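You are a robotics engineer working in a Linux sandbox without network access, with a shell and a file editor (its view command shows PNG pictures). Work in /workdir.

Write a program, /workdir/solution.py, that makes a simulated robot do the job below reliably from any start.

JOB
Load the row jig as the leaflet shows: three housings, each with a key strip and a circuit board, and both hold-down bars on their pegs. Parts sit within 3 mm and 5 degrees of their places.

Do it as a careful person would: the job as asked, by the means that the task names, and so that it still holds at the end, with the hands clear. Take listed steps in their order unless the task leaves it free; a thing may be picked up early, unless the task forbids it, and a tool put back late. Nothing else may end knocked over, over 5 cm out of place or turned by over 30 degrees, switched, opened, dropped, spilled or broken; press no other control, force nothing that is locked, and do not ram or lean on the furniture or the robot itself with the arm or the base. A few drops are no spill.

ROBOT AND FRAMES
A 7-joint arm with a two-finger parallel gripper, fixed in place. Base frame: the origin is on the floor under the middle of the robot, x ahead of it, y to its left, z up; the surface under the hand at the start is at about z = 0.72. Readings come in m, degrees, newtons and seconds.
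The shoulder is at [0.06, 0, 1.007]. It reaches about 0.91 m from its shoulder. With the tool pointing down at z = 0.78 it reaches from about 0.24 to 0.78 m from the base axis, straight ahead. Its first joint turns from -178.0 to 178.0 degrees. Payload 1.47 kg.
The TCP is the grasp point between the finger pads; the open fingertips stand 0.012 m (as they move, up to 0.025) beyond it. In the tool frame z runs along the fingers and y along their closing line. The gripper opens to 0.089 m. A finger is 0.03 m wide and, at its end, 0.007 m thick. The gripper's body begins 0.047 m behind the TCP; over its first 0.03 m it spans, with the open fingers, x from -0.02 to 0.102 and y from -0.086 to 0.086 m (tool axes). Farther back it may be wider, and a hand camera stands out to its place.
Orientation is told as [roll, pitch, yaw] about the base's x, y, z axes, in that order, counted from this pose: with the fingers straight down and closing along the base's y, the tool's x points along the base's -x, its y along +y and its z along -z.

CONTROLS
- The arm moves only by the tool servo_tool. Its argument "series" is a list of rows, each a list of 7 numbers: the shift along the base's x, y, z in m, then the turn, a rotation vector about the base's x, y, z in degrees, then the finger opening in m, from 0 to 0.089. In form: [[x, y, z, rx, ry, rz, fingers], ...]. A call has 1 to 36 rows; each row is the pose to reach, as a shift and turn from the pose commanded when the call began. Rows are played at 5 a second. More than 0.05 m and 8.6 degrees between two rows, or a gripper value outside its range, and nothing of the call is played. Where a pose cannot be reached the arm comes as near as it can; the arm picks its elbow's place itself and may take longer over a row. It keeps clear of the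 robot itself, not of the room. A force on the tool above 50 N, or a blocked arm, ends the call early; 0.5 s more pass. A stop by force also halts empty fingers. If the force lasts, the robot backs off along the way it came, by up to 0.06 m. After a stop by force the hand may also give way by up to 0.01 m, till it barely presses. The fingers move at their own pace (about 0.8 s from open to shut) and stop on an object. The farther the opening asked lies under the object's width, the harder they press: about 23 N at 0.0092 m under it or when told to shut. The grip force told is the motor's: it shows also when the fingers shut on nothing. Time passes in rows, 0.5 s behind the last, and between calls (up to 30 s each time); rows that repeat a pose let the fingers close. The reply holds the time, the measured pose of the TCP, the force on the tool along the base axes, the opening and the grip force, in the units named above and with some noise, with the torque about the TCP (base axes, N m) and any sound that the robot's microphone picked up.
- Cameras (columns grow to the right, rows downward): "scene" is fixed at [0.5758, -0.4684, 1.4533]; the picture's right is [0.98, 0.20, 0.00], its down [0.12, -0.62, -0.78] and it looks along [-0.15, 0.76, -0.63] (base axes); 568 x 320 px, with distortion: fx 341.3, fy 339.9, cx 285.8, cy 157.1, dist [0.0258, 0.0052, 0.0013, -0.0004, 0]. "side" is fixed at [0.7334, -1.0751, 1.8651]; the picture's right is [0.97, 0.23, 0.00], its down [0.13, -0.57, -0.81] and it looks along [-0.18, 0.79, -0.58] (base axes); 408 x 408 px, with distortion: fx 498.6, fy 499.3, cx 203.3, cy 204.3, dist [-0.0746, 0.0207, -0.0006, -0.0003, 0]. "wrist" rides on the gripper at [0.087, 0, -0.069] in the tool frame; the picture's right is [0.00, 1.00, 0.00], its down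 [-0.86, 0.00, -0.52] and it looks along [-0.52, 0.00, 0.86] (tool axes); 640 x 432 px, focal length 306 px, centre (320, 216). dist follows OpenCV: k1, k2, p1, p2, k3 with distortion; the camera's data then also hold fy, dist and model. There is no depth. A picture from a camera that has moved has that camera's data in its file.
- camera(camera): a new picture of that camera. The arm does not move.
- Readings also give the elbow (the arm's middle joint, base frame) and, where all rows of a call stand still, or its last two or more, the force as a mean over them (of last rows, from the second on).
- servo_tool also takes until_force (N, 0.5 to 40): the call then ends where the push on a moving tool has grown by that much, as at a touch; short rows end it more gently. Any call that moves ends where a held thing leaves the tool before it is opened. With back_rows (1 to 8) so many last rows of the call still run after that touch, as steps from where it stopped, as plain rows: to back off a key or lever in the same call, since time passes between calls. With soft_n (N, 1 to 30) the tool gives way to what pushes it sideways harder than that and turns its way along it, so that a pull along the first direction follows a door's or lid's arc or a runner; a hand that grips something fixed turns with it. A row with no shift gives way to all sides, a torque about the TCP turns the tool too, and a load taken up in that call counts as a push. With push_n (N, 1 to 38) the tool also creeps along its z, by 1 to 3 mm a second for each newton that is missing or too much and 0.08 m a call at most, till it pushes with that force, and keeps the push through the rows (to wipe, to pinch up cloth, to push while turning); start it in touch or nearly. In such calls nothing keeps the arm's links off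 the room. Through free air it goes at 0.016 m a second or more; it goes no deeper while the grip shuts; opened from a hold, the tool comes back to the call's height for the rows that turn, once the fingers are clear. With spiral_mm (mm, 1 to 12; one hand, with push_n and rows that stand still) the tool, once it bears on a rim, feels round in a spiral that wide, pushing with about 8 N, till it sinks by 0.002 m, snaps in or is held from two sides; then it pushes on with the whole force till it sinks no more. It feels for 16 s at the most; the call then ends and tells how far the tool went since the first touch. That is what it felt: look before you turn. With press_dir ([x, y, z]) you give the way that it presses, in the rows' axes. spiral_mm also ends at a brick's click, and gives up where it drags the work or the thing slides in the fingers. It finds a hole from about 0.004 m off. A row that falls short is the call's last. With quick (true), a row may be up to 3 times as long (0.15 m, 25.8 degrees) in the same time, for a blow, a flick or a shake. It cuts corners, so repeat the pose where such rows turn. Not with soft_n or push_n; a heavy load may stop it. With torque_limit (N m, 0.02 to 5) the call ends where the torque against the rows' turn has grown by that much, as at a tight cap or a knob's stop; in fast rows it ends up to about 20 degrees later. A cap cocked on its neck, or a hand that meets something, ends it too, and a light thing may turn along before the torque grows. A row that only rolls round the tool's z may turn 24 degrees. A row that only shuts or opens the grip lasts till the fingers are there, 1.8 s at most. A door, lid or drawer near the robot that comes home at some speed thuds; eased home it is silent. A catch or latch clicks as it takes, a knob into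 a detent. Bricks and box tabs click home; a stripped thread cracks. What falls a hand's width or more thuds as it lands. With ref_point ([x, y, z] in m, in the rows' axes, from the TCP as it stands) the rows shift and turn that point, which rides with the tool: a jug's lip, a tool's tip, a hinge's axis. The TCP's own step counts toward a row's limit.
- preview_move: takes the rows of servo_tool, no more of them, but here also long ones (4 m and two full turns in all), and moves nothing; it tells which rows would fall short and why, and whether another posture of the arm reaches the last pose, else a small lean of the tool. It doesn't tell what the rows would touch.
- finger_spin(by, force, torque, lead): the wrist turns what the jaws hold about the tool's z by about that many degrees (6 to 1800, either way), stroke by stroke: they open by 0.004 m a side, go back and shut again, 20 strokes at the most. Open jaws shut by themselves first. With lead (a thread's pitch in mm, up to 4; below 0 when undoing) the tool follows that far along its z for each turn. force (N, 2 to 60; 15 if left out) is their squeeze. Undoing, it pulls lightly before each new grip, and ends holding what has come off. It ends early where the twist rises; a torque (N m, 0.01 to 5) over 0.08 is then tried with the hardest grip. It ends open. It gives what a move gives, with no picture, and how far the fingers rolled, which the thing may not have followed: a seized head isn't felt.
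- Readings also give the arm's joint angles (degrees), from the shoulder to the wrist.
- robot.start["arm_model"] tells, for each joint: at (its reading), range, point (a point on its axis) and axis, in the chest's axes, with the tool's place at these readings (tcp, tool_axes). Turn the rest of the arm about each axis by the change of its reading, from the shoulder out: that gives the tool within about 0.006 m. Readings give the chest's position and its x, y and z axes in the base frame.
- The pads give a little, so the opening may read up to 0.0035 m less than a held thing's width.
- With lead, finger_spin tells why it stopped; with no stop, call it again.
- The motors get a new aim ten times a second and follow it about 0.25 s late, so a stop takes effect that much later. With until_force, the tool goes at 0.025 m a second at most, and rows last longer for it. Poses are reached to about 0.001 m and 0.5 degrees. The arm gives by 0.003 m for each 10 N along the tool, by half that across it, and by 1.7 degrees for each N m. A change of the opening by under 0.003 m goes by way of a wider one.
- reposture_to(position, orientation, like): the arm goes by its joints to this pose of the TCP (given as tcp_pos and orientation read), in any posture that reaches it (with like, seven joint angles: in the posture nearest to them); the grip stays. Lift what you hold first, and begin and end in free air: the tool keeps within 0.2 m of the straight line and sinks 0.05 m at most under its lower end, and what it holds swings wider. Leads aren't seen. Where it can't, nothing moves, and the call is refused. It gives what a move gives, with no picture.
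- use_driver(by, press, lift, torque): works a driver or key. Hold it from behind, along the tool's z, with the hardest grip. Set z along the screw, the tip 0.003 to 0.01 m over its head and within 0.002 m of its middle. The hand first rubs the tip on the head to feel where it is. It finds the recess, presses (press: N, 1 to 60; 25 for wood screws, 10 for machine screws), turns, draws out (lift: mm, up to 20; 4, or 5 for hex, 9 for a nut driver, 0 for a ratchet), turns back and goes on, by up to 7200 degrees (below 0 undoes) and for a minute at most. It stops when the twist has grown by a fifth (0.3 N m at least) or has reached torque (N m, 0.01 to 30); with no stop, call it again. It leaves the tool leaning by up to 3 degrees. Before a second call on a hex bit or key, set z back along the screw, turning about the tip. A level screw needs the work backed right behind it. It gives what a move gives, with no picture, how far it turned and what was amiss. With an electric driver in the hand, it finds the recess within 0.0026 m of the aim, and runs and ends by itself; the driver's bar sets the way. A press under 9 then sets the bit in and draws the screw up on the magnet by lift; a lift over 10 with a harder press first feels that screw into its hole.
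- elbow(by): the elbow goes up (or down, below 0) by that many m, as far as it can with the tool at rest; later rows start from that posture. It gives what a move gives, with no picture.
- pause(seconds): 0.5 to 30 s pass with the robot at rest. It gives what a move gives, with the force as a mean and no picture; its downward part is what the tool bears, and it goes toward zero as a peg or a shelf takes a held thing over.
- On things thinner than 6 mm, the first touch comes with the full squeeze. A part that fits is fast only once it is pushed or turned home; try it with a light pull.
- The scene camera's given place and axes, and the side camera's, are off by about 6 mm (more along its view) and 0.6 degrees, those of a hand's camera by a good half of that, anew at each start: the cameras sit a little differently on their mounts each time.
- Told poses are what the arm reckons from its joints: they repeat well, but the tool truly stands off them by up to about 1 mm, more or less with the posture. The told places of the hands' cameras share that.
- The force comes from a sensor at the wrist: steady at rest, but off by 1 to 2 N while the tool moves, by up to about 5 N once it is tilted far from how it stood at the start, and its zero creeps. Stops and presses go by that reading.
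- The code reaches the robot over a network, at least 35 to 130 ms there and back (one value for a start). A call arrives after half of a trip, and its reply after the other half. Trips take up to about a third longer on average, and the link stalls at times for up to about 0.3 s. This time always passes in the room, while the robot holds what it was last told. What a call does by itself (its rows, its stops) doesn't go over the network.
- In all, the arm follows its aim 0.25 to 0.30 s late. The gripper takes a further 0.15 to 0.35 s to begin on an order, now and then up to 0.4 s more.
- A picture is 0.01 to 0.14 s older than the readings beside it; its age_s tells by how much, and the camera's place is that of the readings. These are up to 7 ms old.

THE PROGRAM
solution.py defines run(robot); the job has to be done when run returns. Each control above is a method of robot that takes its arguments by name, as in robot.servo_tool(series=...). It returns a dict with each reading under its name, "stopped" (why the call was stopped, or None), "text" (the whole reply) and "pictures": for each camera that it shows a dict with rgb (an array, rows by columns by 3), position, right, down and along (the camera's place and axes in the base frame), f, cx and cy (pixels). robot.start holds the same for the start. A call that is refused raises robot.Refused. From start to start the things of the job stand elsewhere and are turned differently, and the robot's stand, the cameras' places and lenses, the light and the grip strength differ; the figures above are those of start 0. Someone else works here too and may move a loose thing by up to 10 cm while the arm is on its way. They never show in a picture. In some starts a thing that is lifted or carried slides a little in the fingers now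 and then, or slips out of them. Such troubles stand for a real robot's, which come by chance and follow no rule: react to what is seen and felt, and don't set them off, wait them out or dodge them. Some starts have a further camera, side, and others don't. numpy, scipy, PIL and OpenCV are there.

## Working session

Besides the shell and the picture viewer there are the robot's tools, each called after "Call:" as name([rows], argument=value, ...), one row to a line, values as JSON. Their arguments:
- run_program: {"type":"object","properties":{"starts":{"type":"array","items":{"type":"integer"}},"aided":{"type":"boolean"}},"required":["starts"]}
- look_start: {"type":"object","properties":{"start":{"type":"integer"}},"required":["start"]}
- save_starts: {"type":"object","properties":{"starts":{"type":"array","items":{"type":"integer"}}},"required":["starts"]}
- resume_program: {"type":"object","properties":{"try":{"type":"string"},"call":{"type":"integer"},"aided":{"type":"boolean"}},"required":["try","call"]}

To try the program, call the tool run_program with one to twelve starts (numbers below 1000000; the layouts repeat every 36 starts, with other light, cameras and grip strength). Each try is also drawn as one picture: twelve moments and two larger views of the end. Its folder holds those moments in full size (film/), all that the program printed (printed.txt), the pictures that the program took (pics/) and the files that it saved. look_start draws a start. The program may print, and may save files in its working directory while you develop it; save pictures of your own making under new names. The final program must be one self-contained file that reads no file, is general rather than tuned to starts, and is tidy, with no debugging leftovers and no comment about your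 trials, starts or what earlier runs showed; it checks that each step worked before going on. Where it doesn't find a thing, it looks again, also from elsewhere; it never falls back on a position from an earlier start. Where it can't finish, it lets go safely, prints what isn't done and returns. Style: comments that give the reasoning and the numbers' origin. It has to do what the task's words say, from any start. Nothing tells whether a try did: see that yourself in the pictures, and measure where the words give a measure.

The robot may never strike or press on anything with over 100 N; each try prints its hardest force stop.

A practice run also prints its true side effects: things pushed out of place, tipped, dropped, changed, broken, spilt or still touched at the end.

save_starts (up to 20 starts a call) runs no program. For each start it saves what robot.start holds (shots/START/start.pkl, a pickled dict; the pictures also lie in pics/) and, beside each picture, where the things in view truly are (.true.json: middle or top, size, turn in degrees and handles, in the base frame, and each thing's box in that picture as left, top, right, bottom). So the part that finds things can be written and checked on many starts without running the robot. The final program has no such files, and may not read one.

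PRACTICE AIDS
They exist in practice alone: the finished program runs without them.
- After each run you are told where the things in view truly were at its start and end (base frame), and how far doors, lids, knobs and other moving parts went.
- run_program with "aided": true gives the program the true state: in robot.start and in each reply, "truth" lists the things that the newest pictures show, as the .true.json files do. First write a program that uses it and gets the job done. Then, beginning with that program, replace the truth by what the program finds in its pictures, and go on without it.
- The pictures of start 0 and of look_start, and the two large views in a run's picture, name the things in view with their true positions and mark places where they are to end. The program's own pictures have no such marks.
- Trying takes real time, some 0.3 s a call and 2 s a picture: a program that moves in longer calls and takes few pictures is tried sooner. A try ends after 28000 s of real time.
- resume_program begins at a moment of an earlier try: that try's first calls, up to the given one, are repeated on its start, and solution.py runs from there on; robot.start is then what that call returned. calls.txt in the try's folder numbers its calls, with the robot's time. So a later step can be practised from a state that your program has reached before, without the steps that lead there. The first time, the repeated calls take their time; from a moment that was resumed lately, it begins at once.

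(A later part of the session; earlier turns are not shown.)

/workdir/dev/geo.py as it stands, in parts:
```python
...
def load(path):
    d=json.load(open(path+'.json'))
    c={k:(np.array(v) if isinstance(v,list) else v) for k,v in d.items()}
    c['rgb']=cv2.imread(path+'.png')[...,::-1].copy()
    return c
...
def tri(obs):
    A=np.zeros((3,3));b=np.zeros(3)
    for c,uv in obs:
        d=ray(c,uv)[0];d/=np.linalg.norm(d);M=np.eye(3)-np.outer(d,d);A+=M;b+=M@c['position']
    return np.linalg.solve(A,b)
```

View /workdir/view/a.png

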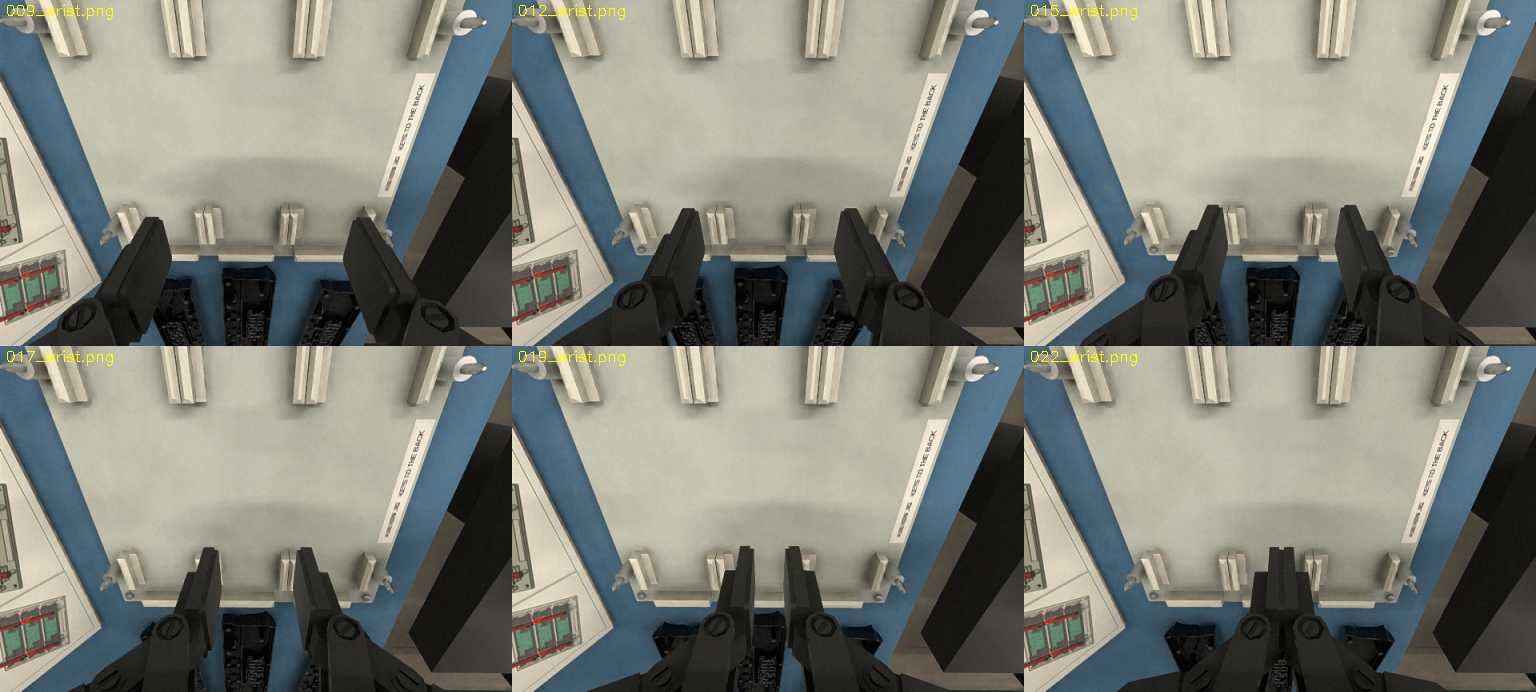

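```bash
cd /workdir/dev; cat > core.py <<'EOF'
import cv2
import numpy as np
from scipy.optimize import least_squares
from scipy.spatial.transform import Rotation

MM = 0.001
DEG = np.pi / 180
BENCH = 0.72            # height of the work surface, from the robot's data


# ---------------------------------------------------------------- poses (4 x 4)

def pose(xyz=(0, 0, 0), turn=(0, 0, 0)):
    """A pose from a place and a rotation vector."""
    T = np.eye(4)
    T[:3, :3] = Rotation.from_rotvec(turn).as_matrix()
    T[:3, 3] = xyz
    return T


def flat(x, y, z, yaw=0.0):
    return pose((x, y, z), (0, 0, yaw))


def mm(x, y, z):
    return pose((x * MM, y * MM, z * MM))


inv = np.linalg.inv


def apply(T, points):
    return np.asarray(points, float) @ T[:3, :3].T + T[:3, 3]


def turn_of(T):
    return Rotation.from_matrix(T[:3, :3]).as_rotvec()


def yaw_of(T):
    return np.arctan2(T[1, 0], T[0, 0])


def tilt_of(T):
    return np.arccos(np.clip(T[2, 2], -1, 1))


def wrap(angle):
    return (angle + np.pi) % (2 * np.pi) - np.pi


def apart(A, B):
    """Distance and angle between two poses."""
    D = inv(A) @ B
    return np.linalg.norm(D[:3, 3]), np.linalg.norm(turn_of(D))


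# ---------------------------------------------------------------- the hand

# The tool with its fingers straight down, as the robot counts orientations.
DOWN = pose(turn=(0, np.pi, 0))
# The wrist camera (right, down, along) in the tool frame, as the robot tells it.
MOUNT = np.array([[0, -0.8572, -0.5150, 0.0866],
                  [1, 0, 0, 0],
                  [0, -0.5150, 0.8572, -0.0694],
                  [0, 0, 0, 1]])


def tip_length(opening):
    """How far the fingertips stand beyond the TCP. They swing on 55 mm links,
    which gives the stated 12 mm when open and 25 mm when nearly shut."""
    return np.sqrt(0.055 ** 2 - (opening / 2 - 0.009) ** 2) - 0.030


def finger_boxes(opening):
    """What the fingers and their links hide, in the tool frame, with a margin."""
    w, tip = opening / 2 / MM, tip_length(opening) / MM
    side = [(-17, 17, w - 0.7, w + 8.5, tip - 60, tip + 1), (-17, 17, w, w + 14, tip - 60, tip - 14),
            (-20, 20, w, w + 26, tip - 70, tip - 38), (-20, 20, min(w, 20), 80, -70, tip - 50)]
    other = [(x0, x1, -y1, -y0, z0, z1) for x0, x1, y0, y1, z0, z1 in side]
    return np.array(side + other + [(-40, 40, -60, 60, -90, -42)]) * MM


def hidden(points, eye, boxes):
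    """Which points have one of the boxes (x0, x1, y0, y1, z0, z1) between them and the eye."""
    if not len(boxes):
        return np.zeros(len(points), bool)
    ray = (eye - points)[:, None] + 1e-12
    a = (boxes[:, 0::2] - points[:, None]) / ray
    b = (boxes[:, 1::2] - points[:, None]) / ray
    enter, leave = np.minimum(a, b).max(2), np.maximum(a, b).min(2)
    return ((enter < leave) & (leave > 0) & (enter < 1)).any(1)


# ---------------------------------------------------------------- pictures

class View:
    """A picture with its camera's pose. For the wrist camera, `fix` is the error of its mount."""

    def __init__(self, picture, opening=None, fix=np.eye(4)):
        self.rgb = np.asarray(picture['rgb'], np.float32)
        self.told = np.eye(4)
        axes = np.array([picture['right'], picture['down'], picture['along']]).T
        self.told[:3, :3] = Rotation.from_matrix(axes).as_matrix()
        self.told[:3, 3] = picture['position']
        self.camera = self.told @ fix
        self.focal = np.array([picture['f'], picture.get('fy', picture['f'])])
        # The told centre counts from the picture's corner, arrays from the first pixel's middle.
        self.centre = np.array([picture['cx'], picture['cy']]) - 0.5
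        self.dist = picture.get('dist')
        self.tool = self.told @ inv(MOUNT)
        self.blockers = [] if opening is None else [(self.tool, finger_boxes(opening))]
        self.layers = {}

    def project(self, points, camera=None):
        q = apply(inv(self.camera if camera is None else camera), points)
        xy = q[..., :2] / np.maximum(q[..., 2:], 0.005)
        if self.dist is not None:
            k1, k2, p1, p2, k3 = self.dist
            x, y = xy[..., 0], xy[..., 1]
            r2 = np.minimum(x * x + y * y, 1.5)
            radial = 1 + r2 * (k1 + r2 * (k2 + r2 * k3))
            xy = np.stack([x * radial + 2 * p1 * x * y + p2 * (r2 + 2 * x * x),
                           y * radial + 2 * p2 * x * y + p1 * (r2 + 2 * y * y)], -1)
        return xy * self.focal + self.centre

    def shows(self, points, border=4):
        """Which points lie in the picture and not behind the hand or what it holds."""
        uv = self.project(points)
        size = np.array(self.rgb.shape[1::-1])
        seen = ((uv > border) & (uv < size - 1 - border)).all(1)
        for frame, boxes in self.blockers:
            back = inv(frame)
            seen[seen] = ~hidden(apply(back, points[seen]), apply(back, self.camera[:3, 3]), boxes)
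        return seen

    def layer(self, name):
        """One number per pixel in which a kind of edge stands out."""
        if name not in self.layers:
            r, g, b = np.moveaxis(cv2.GaussianBlur(self.rgb, (0, 0), 0.7), 2, 0)
            total = r + g + b + 40
            self.layers[name] = {'light': lambda: 12 * np.sqrt(total / 3),
                                 'green': lambda: 300 * (g - (r + b) / 2) / total,
                                 'red': lambda: 200 * (r - (g + b) / 2) / total,
                                 'blue': lambda: b - r}[name]()
        return self.layers[name]


def sample(image, uv):
    uv = np.asarray(uv, np.float32)
    return cv2.remap(image, uv[..., 0], uv[..., 1], cv2.INTER_LINEAR, borderMode=cv2.BORDER_REPLICATE)


# ---------------------------------------------------------------- edge models

class Shape:
    """A thing as points on its visible edges and boxes that it fills, given in mm.

    Each edge point knows its outward direction, the layer in which it shows, and whether
    that layer is higher (+1) or lower (-1) inside, or either (0). `skirt` is the height of a
    wall under the edge that looks like the top: from outside, the wall's foot is the outline.
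    `fine` edges lie so close to others that they are used only once the pose is nearly right.
    """

    def __init__(self):
        self.rows = []
        self.boxes = np.zeros((0, 6))

    def add(self, xy, out, z, layer='light', sign=1, skirt=0, fine=False, group=''):
        for p, n in zip(xy, out):
            self.rows.append(((p[0] * MM, p[1] * MM, z * MM), (n[0], n[1], 0), layer, sign, skirt * MM, fine, group))
        self.points, self.out, self.layer, self.sign, self.skirt, self.fine, self.group = map(np.array, zip(*self.rows))

    def path(self, corners, z, step=4, closed=True, **look):
        """Straight edges through corners listed counter-clockwise."""
        corners = np.array(corners, float)
        ends = np.roll(corners, -1, 0) if closed else corners[1:]
        for a, b in zip(corners, ends):
            length = np.linalg.norm(b - a)
            count = int(round(length / step))
            along = (b - a) / length
            if count:
                self.add([a + (b - a) * (k + 0.5) / count for k in range(count)],
                         [(along[1], -along[0])] * count, z, **look)

    def rectangle(self, x, y, half_x, half_y, z, **look):
        self.path([(x - half_x, y - half_y), (x + half_x, y - half_y),
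                   (x + half_x, y + half_y), (x - half_x, y + half_y)], z, **look)

    def circle(self, x, y, radius, z, count=10, **look):
        angle = (np.arange(count) + 0.5) * 2 * np.pi / count
        out = np.c_[np.cos(angle), np.sin(angle)]
        self.add((x, y) + radius * out, out, z, **look)

    def solid(self, x, y, half_x, half_y, z0, z1):
        self.boxes = np.vstack([self.boxes, np.array([x - half_x, x + half_x, y - half_y, y + half_y, z0, z1]) * MM])


def match_edges(shape, T, view, span, fine):
    """Looks across each visible edge point, `span` pixels either way, for the picture's edge.
    Gives the points' numbers, places, normals in the picture, the edges found and their weights."""
    eye = apply(inv(T), view.camera[:3, 3])
    points = shape.points.copy()
    points[:, 2] -= shape.skirt * (((eye - points) * shape.out).sum(1) > 0)
    index = np.flatnonzero((fine | ~shape.fine) & view.shows(apply(T, points)) & ~hidden(points, eye, shape.boxes))
    points, out = points[index], shape.out[index]
    uv = view.project(apply(T, points))
    along = view.project(apply(T, points + np.cross((0, 0, 0.1 * MM), out))) - uv
    along /= np.linalg.norm(along, axis=1, keepdims=True) + 1e-12
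    normal = along[:, ::-1] * (1, -1)
    normal *= np.sign(((view.project(apply(T, points + 0.1 * MM * out)) - uv) * normal).sum(1, keepdims=True))
    steps = np.arange(-np.ceil(span) - 1.5, np.ceil(span) + 1.6, 0.5)
    profile = np.zeros((len(index), len(steps)))
    for name in set(shape.layer[index]):
        mine = shape.layer[index] == name
        line = uv[mine, None] + normal[mine, None] * steps[:, None]
        profile[mine] = np.mean([sample(view.layer(name), line + k * along[mine, None]) for k in (-1.2, 0, 1.2)], 0)
    fall = (profile[:, :-4] - profile[:, 4:]) / 2
    sign = shape.sign[index, None]
    fall = np.where(sign == 0, np.abs(fall), fall * sign)
    left, mid, right, steps = fall[:, :-2], fall[:, 1:-1], fall[:, 2:], steps[3:-3]
    # Of several edges a strong and near one wins; the root keeps a far, glaring one from winning.
    merit = np.sqrt(np.maximum(mid, 0)) * ((mid >= left) & (mid > right)) * np.exp(-0.7 * (steps / span) ** 2)
    rows, best = np.arange(len(index)), merit.argmax(1)
    a, b, c = left[rows, best], mid[rows, best], right[rows, best]
    offset = steps[best] + 0.25 * np.clip((a - c) / np.minimum(a - 2 * b + c, -1e-6), -1, 1)
    # Grain gives slopes of about 1 a pixel; from 4 on an edge counts fully.
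    weight = np.clip((b - 1.0) / 3.0, 0, 1) * (merit[rows, best] > 0)
    return index, points, normal, uv + normal * offset[:, None], weight
EOF
python3 - <<'EOF'
import pickle,numpy as np
from core import *
Ms=[]
for i in range(36):
    s=pickle.load(open(f'../shots/{i}/start.pkl','rb')); v=View(s['pictures']['wrist']); m=s['arm_model']
    T=np.eye(4);T[:3,:3]=np.array(m['tool_axes']).T;T[:3,3]=np.array(m['tcp'])+[0,0,1.007]
    Ms.append(inv(T)@v.told)
print(np.round(np.mean(Ms,0),5),np.round(np.std(Ms,0),5))
print([pickle.load(open(f'../shots/{i}/start.pkl','rb'))['arm_model']['point'][0] for i in range(0,36,5)])
EOF
cat > meas.py <<'EOF'
from core import *
import pickle
C=pickle.load(open('../runs/005_start11/ba.pkl','rb'))
def V(i):
    c=dict(C[i]); c['cx']+=.5; c['cy']+=.5; return View(c,0.089)
def pfit(build,x0,T0,views,spans=(5,3,2,2,1.5),prior=3.0,freepose=True,quiet=False):
    names=list(x0); x=np.r_[[x0[k] for k in names],0,0,0].astype(float); xi=x.copy(); n=len(names)
    TT=lambda x: T0@flat(x[n]*MM,x[n+1]*MM,0,x[n+2]*DEG) if freepose else T0
    for sp in spans:
        s=build(dict(zip(names,x))); M=[match_edges(s,TT(x),v,sp,True) for v in views]
        N=len(s.points)
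        sk=[m[1][:,2]!=s.points[m[0],2] for m in M]
        def res(x):
            s=build(dict(zip(names,x))); assert len(s.points)==N; r=[]
            for v,(ix,_,nr,tg,w),k in zip(views,M,sk):
                p=s.points[ix].copy(); p[:,2]-=s.skirt[ix]*k
                r.append(((v.project(apply(TT(x),p))-tg)*nr).sum(1)*w)
            return np.r_[np.concatenate(r),(x-xi)/prior*0.3]
        r=least_squares(res,x,loss='cauchy',f_scale=max(0.4,sp/5),diff_step=None,max_nfev=8); x=r.x
    w=np.concatenate([m[4] for m in M]); e=r.fun[:len(w)][w>0.5]
    if not quiet: print({k:round(float(v),2) for k,v in zip(names,x)},'pose',np.round(x[n:],2),'n',len(w),len(e),'med',np.median(abs(e)).round(2))
    return dict(zip(names,x)),TT(x)
def draw(shape,T,v,scale=2,g=0.7,span=2):
    a=cv2.resize((255*(v.rgb[...,::-1]/255)**g).astype(np.uint8),None,fx=scale,fy=scale,interpolation=cv2.INTER_CUBIC)
    ix,p,nr,tg,w=match_edges(shape,T,v,span,True); uv=v.project(apply(T,p))
    for q,t,ww in zip(uv,tg,w):
        ok=ww>0.3 and np.linalg.norm(q-t)<1
        cv2.circle(a,tuple(np.round((q+.5)*scale-.5).astype(int)),1,(0,255,0) if ok else (0,0,255),-1)
    return a
def seg(s,a,b,z,n,**k):
    a,b=np.array(a,float),np.array(b,float); d=(b-a)/np.linalg.norm(b-a)
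    s.add([a+(b-a)*(i+.5)/n for i in range(n)],[(d[1],-d[0])]*n,z,**k)
def rect(s,x,y,hx,hy,z,nx,ny,**k):
    c=[(x-hx,y-hy),(x+hx,y-hy),(x+hx,y+hy),(x-hx,y+hy)]
    for i in range(4):
        n=ny if i%2 else nx
        if n: seg(s,c[i],c[(i+1)%4],z,n,**k)
EOF
cat > m1.py <<'EOF'
from meas import *
def jig(p):
    s=Shape()
    rect(s,0,p['py'],p['hx'],p['hy'],p['pz'],25,25,layer='blue',sign=-1,skirt=p['pz'])
    rect(s,0,p['ly'],p['lx'],p['lh'],p['lz'],14,2)
    for y in (-p['pitch'],0,p['pitch']):
        for k in (-1,1):
            rect(s,k*p['ex'],y+p['ey'],p['ew'],p['el'],p['ez'],1,6)
            s.solid(k*p['ex'],y+p['ey'],p['ew']-.5,p['el']-.5,9,p['ez']-.5)
    for k in (-1,1):
        for y,h in ((-p['pitch']-p['ni']-p['gw']/2,p['gw']/2),(-p['pitch']/2,p['pitch']/2-p['ni']),(p['pitch']/2,p['pitch']/2-p['ni']),(p['pitch']+p['ni']+p['gw']/2,p['gw']/2)):
            rect(s,k*p['gx'],y,p['gl'],h,p['gz'],5,2); s.solid(k*p['gx'],y,p['gl']-.5,h-.5,9,p['gz']-.5)
        for y in (p['qy0'],p['qy1']):
            s.circle(k*p['qx'],y,p['qr'],p['qz'],12,sign=0); s.solid(k*p['qx'],y,4.5,4.5,9,p['qz']-1)
    return s
x0=dict(py=-1,hx=152.5,hy=153,pz=9,ly=-144,lx=60.5,lh=7.5,lz=9,pitch=88,ex=137.5,ey=1,ew=5,el=32,ez=24.5,ni=35.3,gw=8.7,gx=94,gl=22,gz=24.5,qx=94,qy0=-144,qy1=144,qr=7,qz=37)
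T0=flat(0.42,-0.08,0.72,-90*DEG)@mm(-9.5,11,0)
views=[V(i) for i in (4,7,9,11,14,16,52,54,57,59,61,64)]
p,T=pfit(jig,x0,T0,views)
print(T)
s=jig(p)
cv2.imwrite('../view/a.png',np.vstack([np.hstack([draw(s,T,views[i],1.4,1.2) for i in r]) for r in ((0,3),(8,9))]))
EOF
time python3 m1.py
```

```text
[[-1.2000e-04 -8.5604e-01 -5.1691e-01  8.6600e-02]
 [ 1.0000e+00  1.0000e-05 -2.5000e-04 -2.0000e-05]
 [ 2.2000e-04 -5.1691e-01  8.5604e-01 -6.9400e-02]
 [ 0.0000e+00  0.0000e+00  0.0000e+00  1.0000e+00]] [[0.00092 0.00043 0.00072 0.00087]
 [0.      0.00099 0.0009  0.00036]
 [0.00097 0.00072 0.00043 0.00095]
 [0.      0.      0.      0.     ]]
[[0.06, 0.0, 0.0], [0.06, 0.0, 0.0], [0.06, 0.0, 0.0], [0.06, 0.0, 0.0], [0.06, 0.0, 0.0], [0.06, 0.0, 0.0], [0.06, 0.0, 0.0], [0.06, 0.0, 0.0]]
{'py': -0.83, 'hx': 151.59, 'hy': 152.61, 'pz': 10.39, 'ly': -143.88, 'lx': 59.96, 'lh': 8.96, 'lz': 11.27, 'pitch': 87.8, 'ex': 137.63, 'ey': 1.24, 'ew': 5.27, 'el': 32.05, 'ez': 24.9, 'ni': 35.37, 'gw': 8.19, 'gx': 93.79, 'gl': 22.07, 'gz': 24.74, 'qx': 93.31, 'qy0': -143.39, 'qy1': 146.34, 'qr': 7.08, 'qz': 31.38} pose [-0.27 -0.33 -0.03] n 2433 2305 med 0.18
[[-4.61469987e-04  9.99999894e-01  0.00000000e+00  4.30668618e-01]
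 [-9.99999894e-01 -4.61469987e-04  0.00000000e+00 -7.02276724e-02]
 [ 0.00000000e+00  0.00000000e+00  1.00000000e+00  7.20000000e-01]
 [ 0.00000000e+00  0.00000000e+00  0.00000000e+00  1.00000000e+00]]
real	0m11.350s
user	0m14.199s
sys	0m0.160s
```

View /workdir/view/a.png

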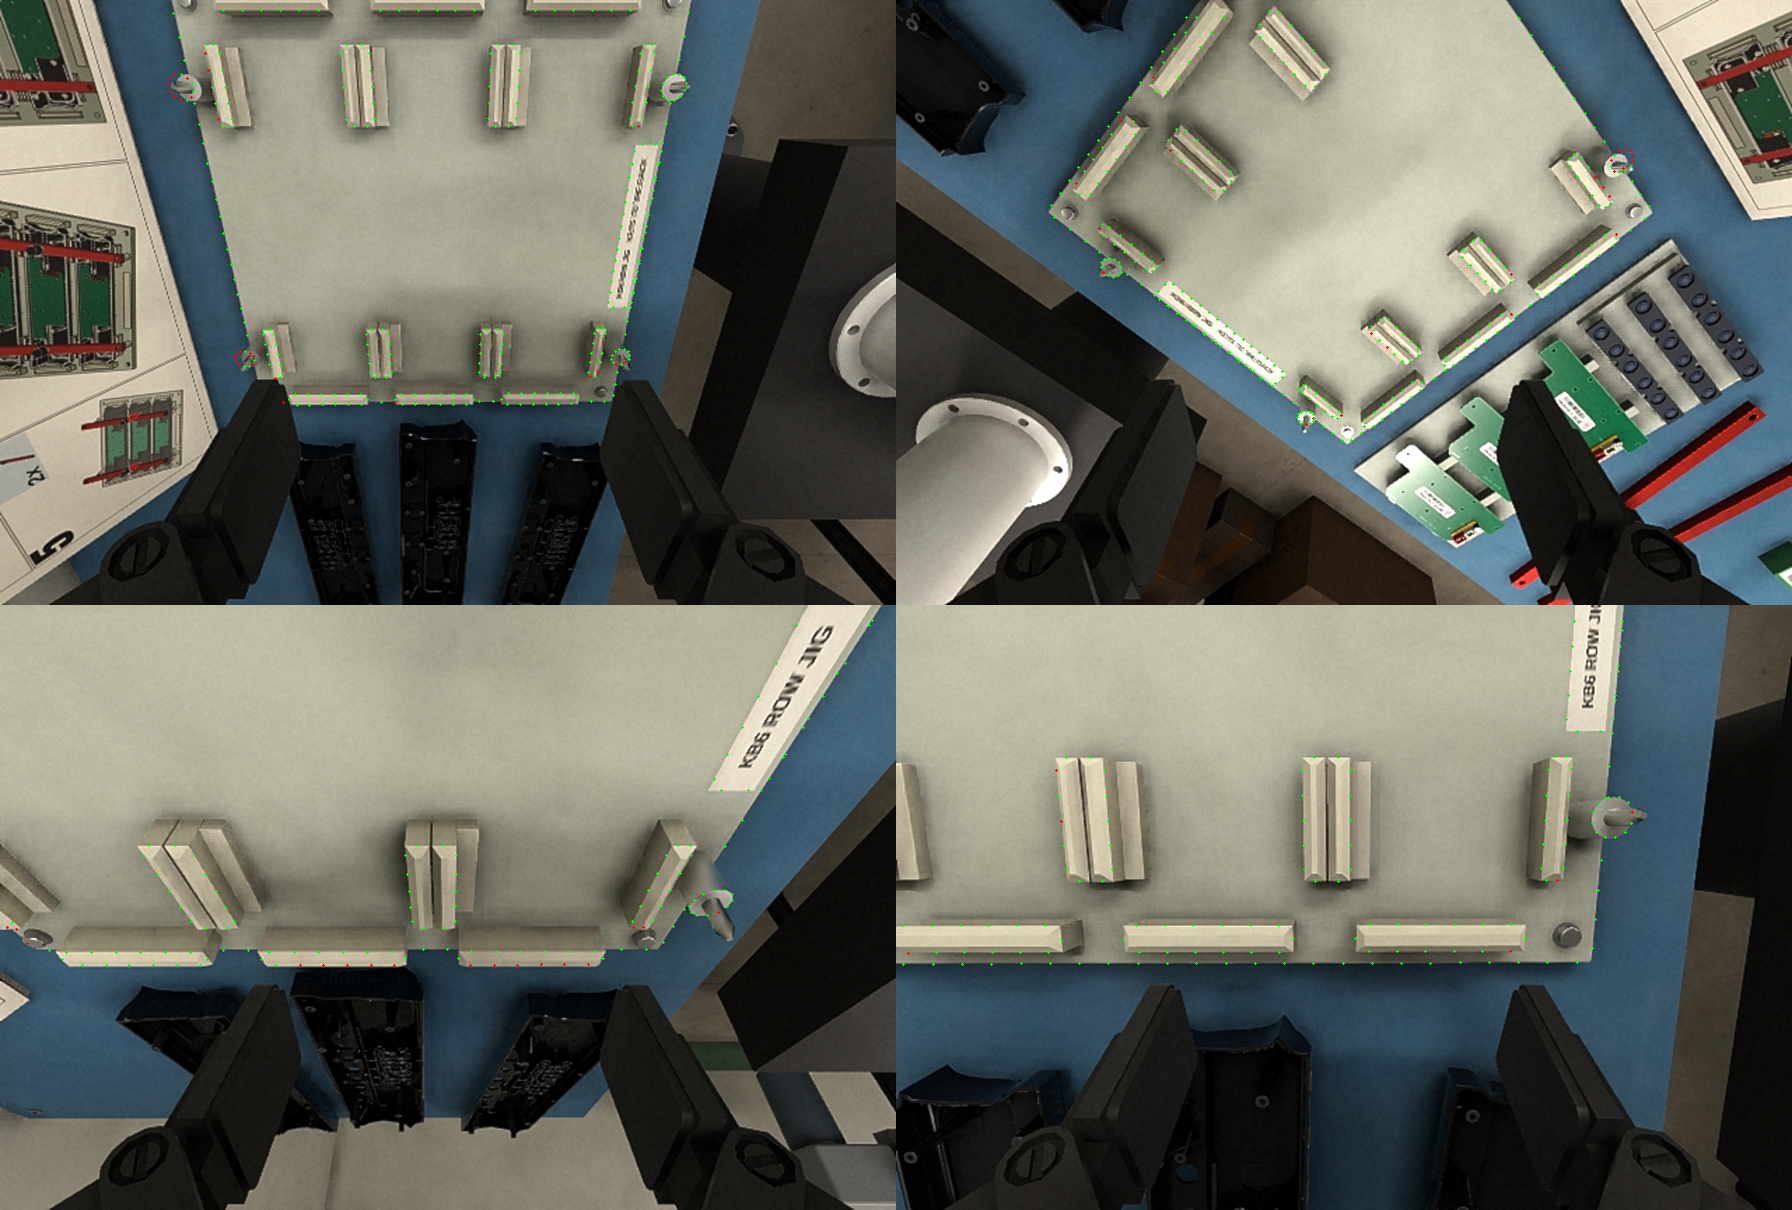

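```bash
cd /workdir/dev; sed -i 's/-0.8572/-0.8560/; s/0.8572/0.8560/; s/-0.5150/-0.5169/g' core.py; sed -i 's/qy1=144,qr=7,qz=37/qy1=141.5,qr=7,qz=32/; s/pz=9,/pz=10,/; s/lz=9,/lz=10.5,/' m1.py; python3 m1.py | head -1; cat > m2.py <<'EOF'
from meas import *
import geo
print('peg tip',geo.tri([(C[57],(330+673/3.5-.5,100+(1013-525)/3.5-.5)),(C[59],(862/1.4+0,(815-605)/1.4))]) if 0 else '')
def bar(p):
    s=Shape()
    rect(s,0,0,p['hx'],p['hy'],p['z'],30,3,layer='red',skirt=p['z'])
    for k in (-1,1): s.circle(k*p['ox'],0,p['r'],p['z'],10,sign=-1)
    s.circle(0,0,p['kr'],p['kz'],16,sign=-1); s.solid(0,0,7,7,11,p['kz']-1)
    return s
out=[]
for c,yaw in (((0.415,-0.479),10),((0.413,-0.562),2)):
    views=[V(i) for i in (46,48,30,33,21,25,18,23)]
    p,T=pfit(bar,dict(hx=152,hy=9,z=9,ox=143,r=3.5,kr=9.5,kz=30),flat(*c,0.72,yaw*DEG),views,spans=(7,5,3,2,1.5))
out.append(draw(bar(p),T,views[0],1.4))
def strip(p):
    s=Shape()
    for k in (-1,1):
        for a,b,n in ((-63,-28,6),(-18,18,6),(28,63,6)): seg(s,(k*a,-k*p['hy']),(k*b,-k*p['hy']),p['z'],n,sign=-1,skirt=p['t'])
        seg(s,(k*p['hx'],-k*6),(k*p['hx'],k*6),p['z'],4,sign=-1,skirt=p['t'])
        for x in ('c1','c2','c3'): s.circle(k*p[x],0,p['r'],p['cz'],10,sign=-1)
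    return s
for c,yaw in (((0.505,-0.331),-89),((0.538,-0.333),-90),((0.572,-0.335),-90)):
    views=[V(i) for i in (23,25,41,44,21,39,18,37)]
    p,T=pfit(strip,dict(hx=65.5,hy=8,z=20,t=3,c1=11.5,c2=34,c3=56,r=6,cz=20),flat(*c,0.72,yaw*DEG),views,spans=(4,3,2,1.5))
out.append(draw(strip(p),T,views[3],1.4))
def board(p):
    s=Shape(); z=p['z']; g=dict(layer='green')
    seg(s,(70,p['y1']),(-70,p['y1']),z,20,**g); seg(s,(-40,p['y0']),(44,p['y0']),z,12,**g)
    seg(s,(p['hx'],11),(p['hx'],27),z,4,**g); seg(s,(-p['hx'],27),(-p['hx'],11),z,4,**g)
    seg(s,(-71,p['wy']),(-53,p['wy']),z,4,**g); seg(s,(58,p['wy']),(71,p['wy']),z,3,**g)
    seg(s,(p['lx'],5),(p['lx'],-21),z,6,**g); seg(s,(p['rx'],-21),(p['rx'],5),z,6,**g)
    rect(s,p['ax'],p['ay'],p['aw'],p['ah'],p['az'],8,2)
    for k in (-1,1):
        for x,y in (('h1x','h1y'),('h1x','h2y'),('h3x','h3y')): s.circle(k*p[x],p[y],p['r'],z,8,layer='green',sign=-1)
    rect(s,p['cx'],p['cy'],p['cw'],p['ch'],p['cz'],2,3,layer='red')
    s.solid(50,-3,2.8,15,17.2,23.5)
    return s
for c,yaw in (((0.292,-0.332),-91),((0.448,-0.332),-91),((0.37,-0.332),-89)):
    views=[V(i) for i in (18,21,23,25,30,33,37,39,41,44)]
    p,T=pfit(board,dict(z=17,y1=29.5,y0=-29.5,hx=74,wy=9,lx=-49,rx=54,ax=-2.3,ay=-1,aw=25.3,ah=5.8,az=17,h1x=23.3,h1y=26.6,h2y=12.1,h3x=69.2,h3y=20.2,r=1.5,cx=50,cy=-11.5,cw=3.2,ch=6.3,cz=24),flat(*c,0.72,yaw*DEG),views,spans=(4,3,2,1.5))
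out.append(draw(board(p),T,views[7],1.4))
def hous(p):
    s=Shape()
    for k in (-1,1):
        for x,y in (('b1x','b1y'),('b1x','b2y'),('b3x','b3y')): s.circle(k*p[x],p[y],p['br'],p['bz'],10)
        for x in ('c1','c2','c3'): s.circle(k*p[x],p['cy'],p['cr'],p['cz'],10,layer='blue')
    for i in range(7): s.circle(p[f'p{i}x'],p[f'p{i}y'],p['pr'],p[f'p{i}z'],10)
    for i in range(2): s.circle(p[f'd{i}x'],p[f'd{i}y'],p['br'],p['bz'],10)
    rect(s,p['fx'],p['fy'],p['fw'],p['fh'],p['fz'],12,2)
    for i in range(4): rect(s,p[f'g{i}'],p['gy'],p['gw'],p['gh'],p['fz'],1,0)
    seg(s,(115,p['y1']),(-115,p['y1']),p['z1'],30,layer='blue',sign=-1); seg(s,(-115,p['y0']),(115,p['y0']),p['z0'],30,layer='blue',sign=-1)
    seg(s,(115,p['i1']),(-115,p['i1']),p['z1'],30,sign=-1); seg(s,(-115,p['i0']),(115,p['i0']),p['z0'],30,sign=-1)
    s.solid(0,33.3,125,.5,0,19);s.solid(0,-33.3,125,.5,0,19);s.solid(0,-8,34,15,0,12)
    return s
x0=dict(b1x=23.3,b1y=28.5,b2y=14,b3x=69.3,b3y=22,br=2.6,bz=13,c1=11.5,c2=34,c3=56,cy=21.5,cr=5,cz=5,pr=3,fx=.3,fy=4,fw=35.3,fh=4.2,fz=13,g0=-26.3,g1=-7.3,g2=9,g3=27,gy=-13.5,gw=3,gh=12,y1=34.5,y0=-34.5,z1=20,z0=20,i1=32.7,i0=-32.7,d0x=-35.7,d0y=-12.7,d1x=37.5,d1y=-12.7)
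for i,q in enumerate([(-109,28,28),(-80,28,28),(80,26,28),(120,26.5,20),(107.5,-17,28),(-108.7,-13.5,29),(-57,-13.5,29)]): x0.update({f'p{i}x':q[0],f'p{i}y':q[1],f'p{i}z':q[2]})
views=[V(i) for i in (67,69,72,74,78,80,83,85,87,91,93,96,98,106,108,110,112,115)]
p,T=pfit(hous,x0,flat(0.434,0.239,0.72,-92*DEG),views,spans=(3,3,2,2,1.5))
pickle.dump((p,T),open('hous.pkl','wb'))
out.append(draw(hous(p),T,views[7],1.4,.5))
cv2.imwrite('../view/a.png',np.vstack([np.hstack(out[:2]),np.hstack(out[2:])]))
EOF
time python3 m2.py
```

```text
{'py': -0.82, 'hx': 151.59, 'hy': 152.61, 'pz': 10.38, 'ly': -143.88, 'lx': 59.95, 'lh': 8.96, 'lz': 11.27, 'pitch': 87.79, 'ex': 137.63, 'ey': 1.24, 'ew': 5.27, 'el': 32.05, 'ez': 24.9, 'ni': 35.37, 'gw': 8.19, 'gx': 93.79, 'gl': 22.07, 'gz': 24.74, 'qx': 93.3, 'qy0': -143.44, 'qy1': 141.84, 'qr': 7.07, 'qz': 31.26} pose [-0.28 -0.33 -0.03] n 2437 2356 med 0.18
peg tip 
{'hx': 151.22, 'hy': 6.26, 'z': 10.73, 'ox': 142.67, 'r': 3.26, 'kr': 8.66, 'kz': 30.08} pose [0.13 0.38 0.16] n 487 434 med 0.37
{'hx': 151.64, 'hy': 7.99, 'z': 9.95, 'ox': 143.01, 'r': 3.32, 'kr': 8.99, 'kz': 29.56} pose [ 0.05  0.78 -0.11] n 366 330 med 0.44
{'hx': 65.6, 'hy': 8.07, 'z': 19.72, 't': 2.84, 'c1': 11.41, 'c2': 33.42, 'c3': 56.04, 'r': 6.13, 'cz': 19.83} pose [-0.52 -0.17 -0.35] n 804 729 med 0.19
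{'hx': 65.56, 'hy': 7.96, 'z': 19.7, 't': 3.12, 'c1': 11.4, 'c2': 33.43, 'c3': 56.06, 'r': 6.16, 'cz': 19.76} pose [-0.55  0.38 -0.47] n 672 602 med 0.17
{'hx': 65.61, 'hy': 8.09, 'z': 19.55, 't': 2.65, 'c1': 11.4, 'c2': 33.43, 'c3': 56.06, 'r': 6.18, 'cz': 19.71} pose [-0.53 -0.12  0.45] n 464 396 med 0.19
{'z': 17.1, 'y1': 29.01, 'y0': -29.01, 'hx': 73.45, 'wy': 9.03, 'lx': -48.53, 'rx': 55.0, 'ax': -2.21, 'ay': -0.91, 'aw': 25.22, 'ah': 5.98, 'az': 17.64, 'h1x': 23.24, 'h1y': 25.55, 'h2y': 13.02, 'h3x': 69.05, 'h3y': 20.41, 'r': 1.53, 'cx': 49.11, 'cy': -11.34, 'cw': 3.69, 'ch': 6.22, 'cz': 24.21} pose [-0.02  0.22 -0.01] n 788 652 med 0.21
{'z': 17.08, 'y1': 29.15, 'y0': -28.96, 'hx': 73.47, 'wy': 9.09, 'lx': -48.48, 'rx': 53.41, 'ax': -2.12, 'ay': -1.01, 'aw': 25.23, 'ah': 5.96, 'az': 17.36, 'h1x': 23.19, 'h1y': 25.77, 'h2y': 12.92, 'h3x': 69.18, 'h3y': 20.2, 'r': 1.51, 'cx': 49.51, 'cy': -11.51, 'cw': 3.7, 'ch': 6.28, 'cz': 23.41} pose [-0.15  0.28  0.42] n 1145 1045 med 0.21
{'z': 17.19, 'y1': 29.07, 'y0': -28.96, 'hx': 73.37, 'wy': 9.17, 'lx': -48.46, 'rx': 55.35, 'ax': -2.19, 'ay': -1.0, 'aw': 25.19, 'ah': 5.93, 'az': 17.44, 'h1x': 23.14, 'h1y': 25.54, 'h2y': 13.11, 'h3x': 69.13, 'h3y': 20.47, 'r': 1.45, 'cx': 49.35, 'cy': -11.77, 'cw': 3.74, 'ch': 6.28, 'cz': 23.78} pose [-0.09  0.21  0.23] n 1256 1015 med 0.21
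{'b1x': 23.19, 'b1y': 28.28, 'b2y': 13.8, 'b3x': 68.87, 'b3y': 21.8, 'br': 2.53, 'bz': 14.43, 'c1': 11.27, 'c2': 33.32, 'c3': 55.86, 'cy': 21.36, 'cr': 5.13, 'cz': 8.57, 'pr': 2.86, 'fx': 0.18, 'fy': 4.23, 'fw': 35.61, 'fh': 4.24, 'fz': 12.06, 'g0': -26.3, 'g1': -7.3, 'g2': 9.0, 'g3': 27.0, 'gy': -13.35, 'gw': 3.0, 'gh': 11.88, 'y1': 34.84, 'y0': -34.5, 'z1': 20.4, 'z0': 18.58, 'i1': 32.81, 'i0': -32.72, 'd0x': -35.71, 'd0y': -12.59, 'd1x': 37.16, 'd1y': -12.59, 'p0x': -109.57, 'p0y': 27.74, 'p0z': 27.29, 'p1x': -79.66, 'p1y': 27.76, 'p1z': 29.28, 'p2x': 78.95, 'p2y': 25.87, 'p2z': 29.63, 'p3x': 118.03, 'p3y': 26.4, 'p3z': 22.6, 'p4x': 107.27, 'p4y': -16.56, 'p4z': 28.46, 'p5x': -107.74, 'p5y': -13.55, 'p5z': 30.16, 'p6x': -56.64, 'p6y': -13.61, 'p6z': 30.43} pose [ 0.04 -0.17 -0.21] n 5471 4853 med 0.24
real	0m19.610s
user	0m27.474s
sys	0m0.130s
```

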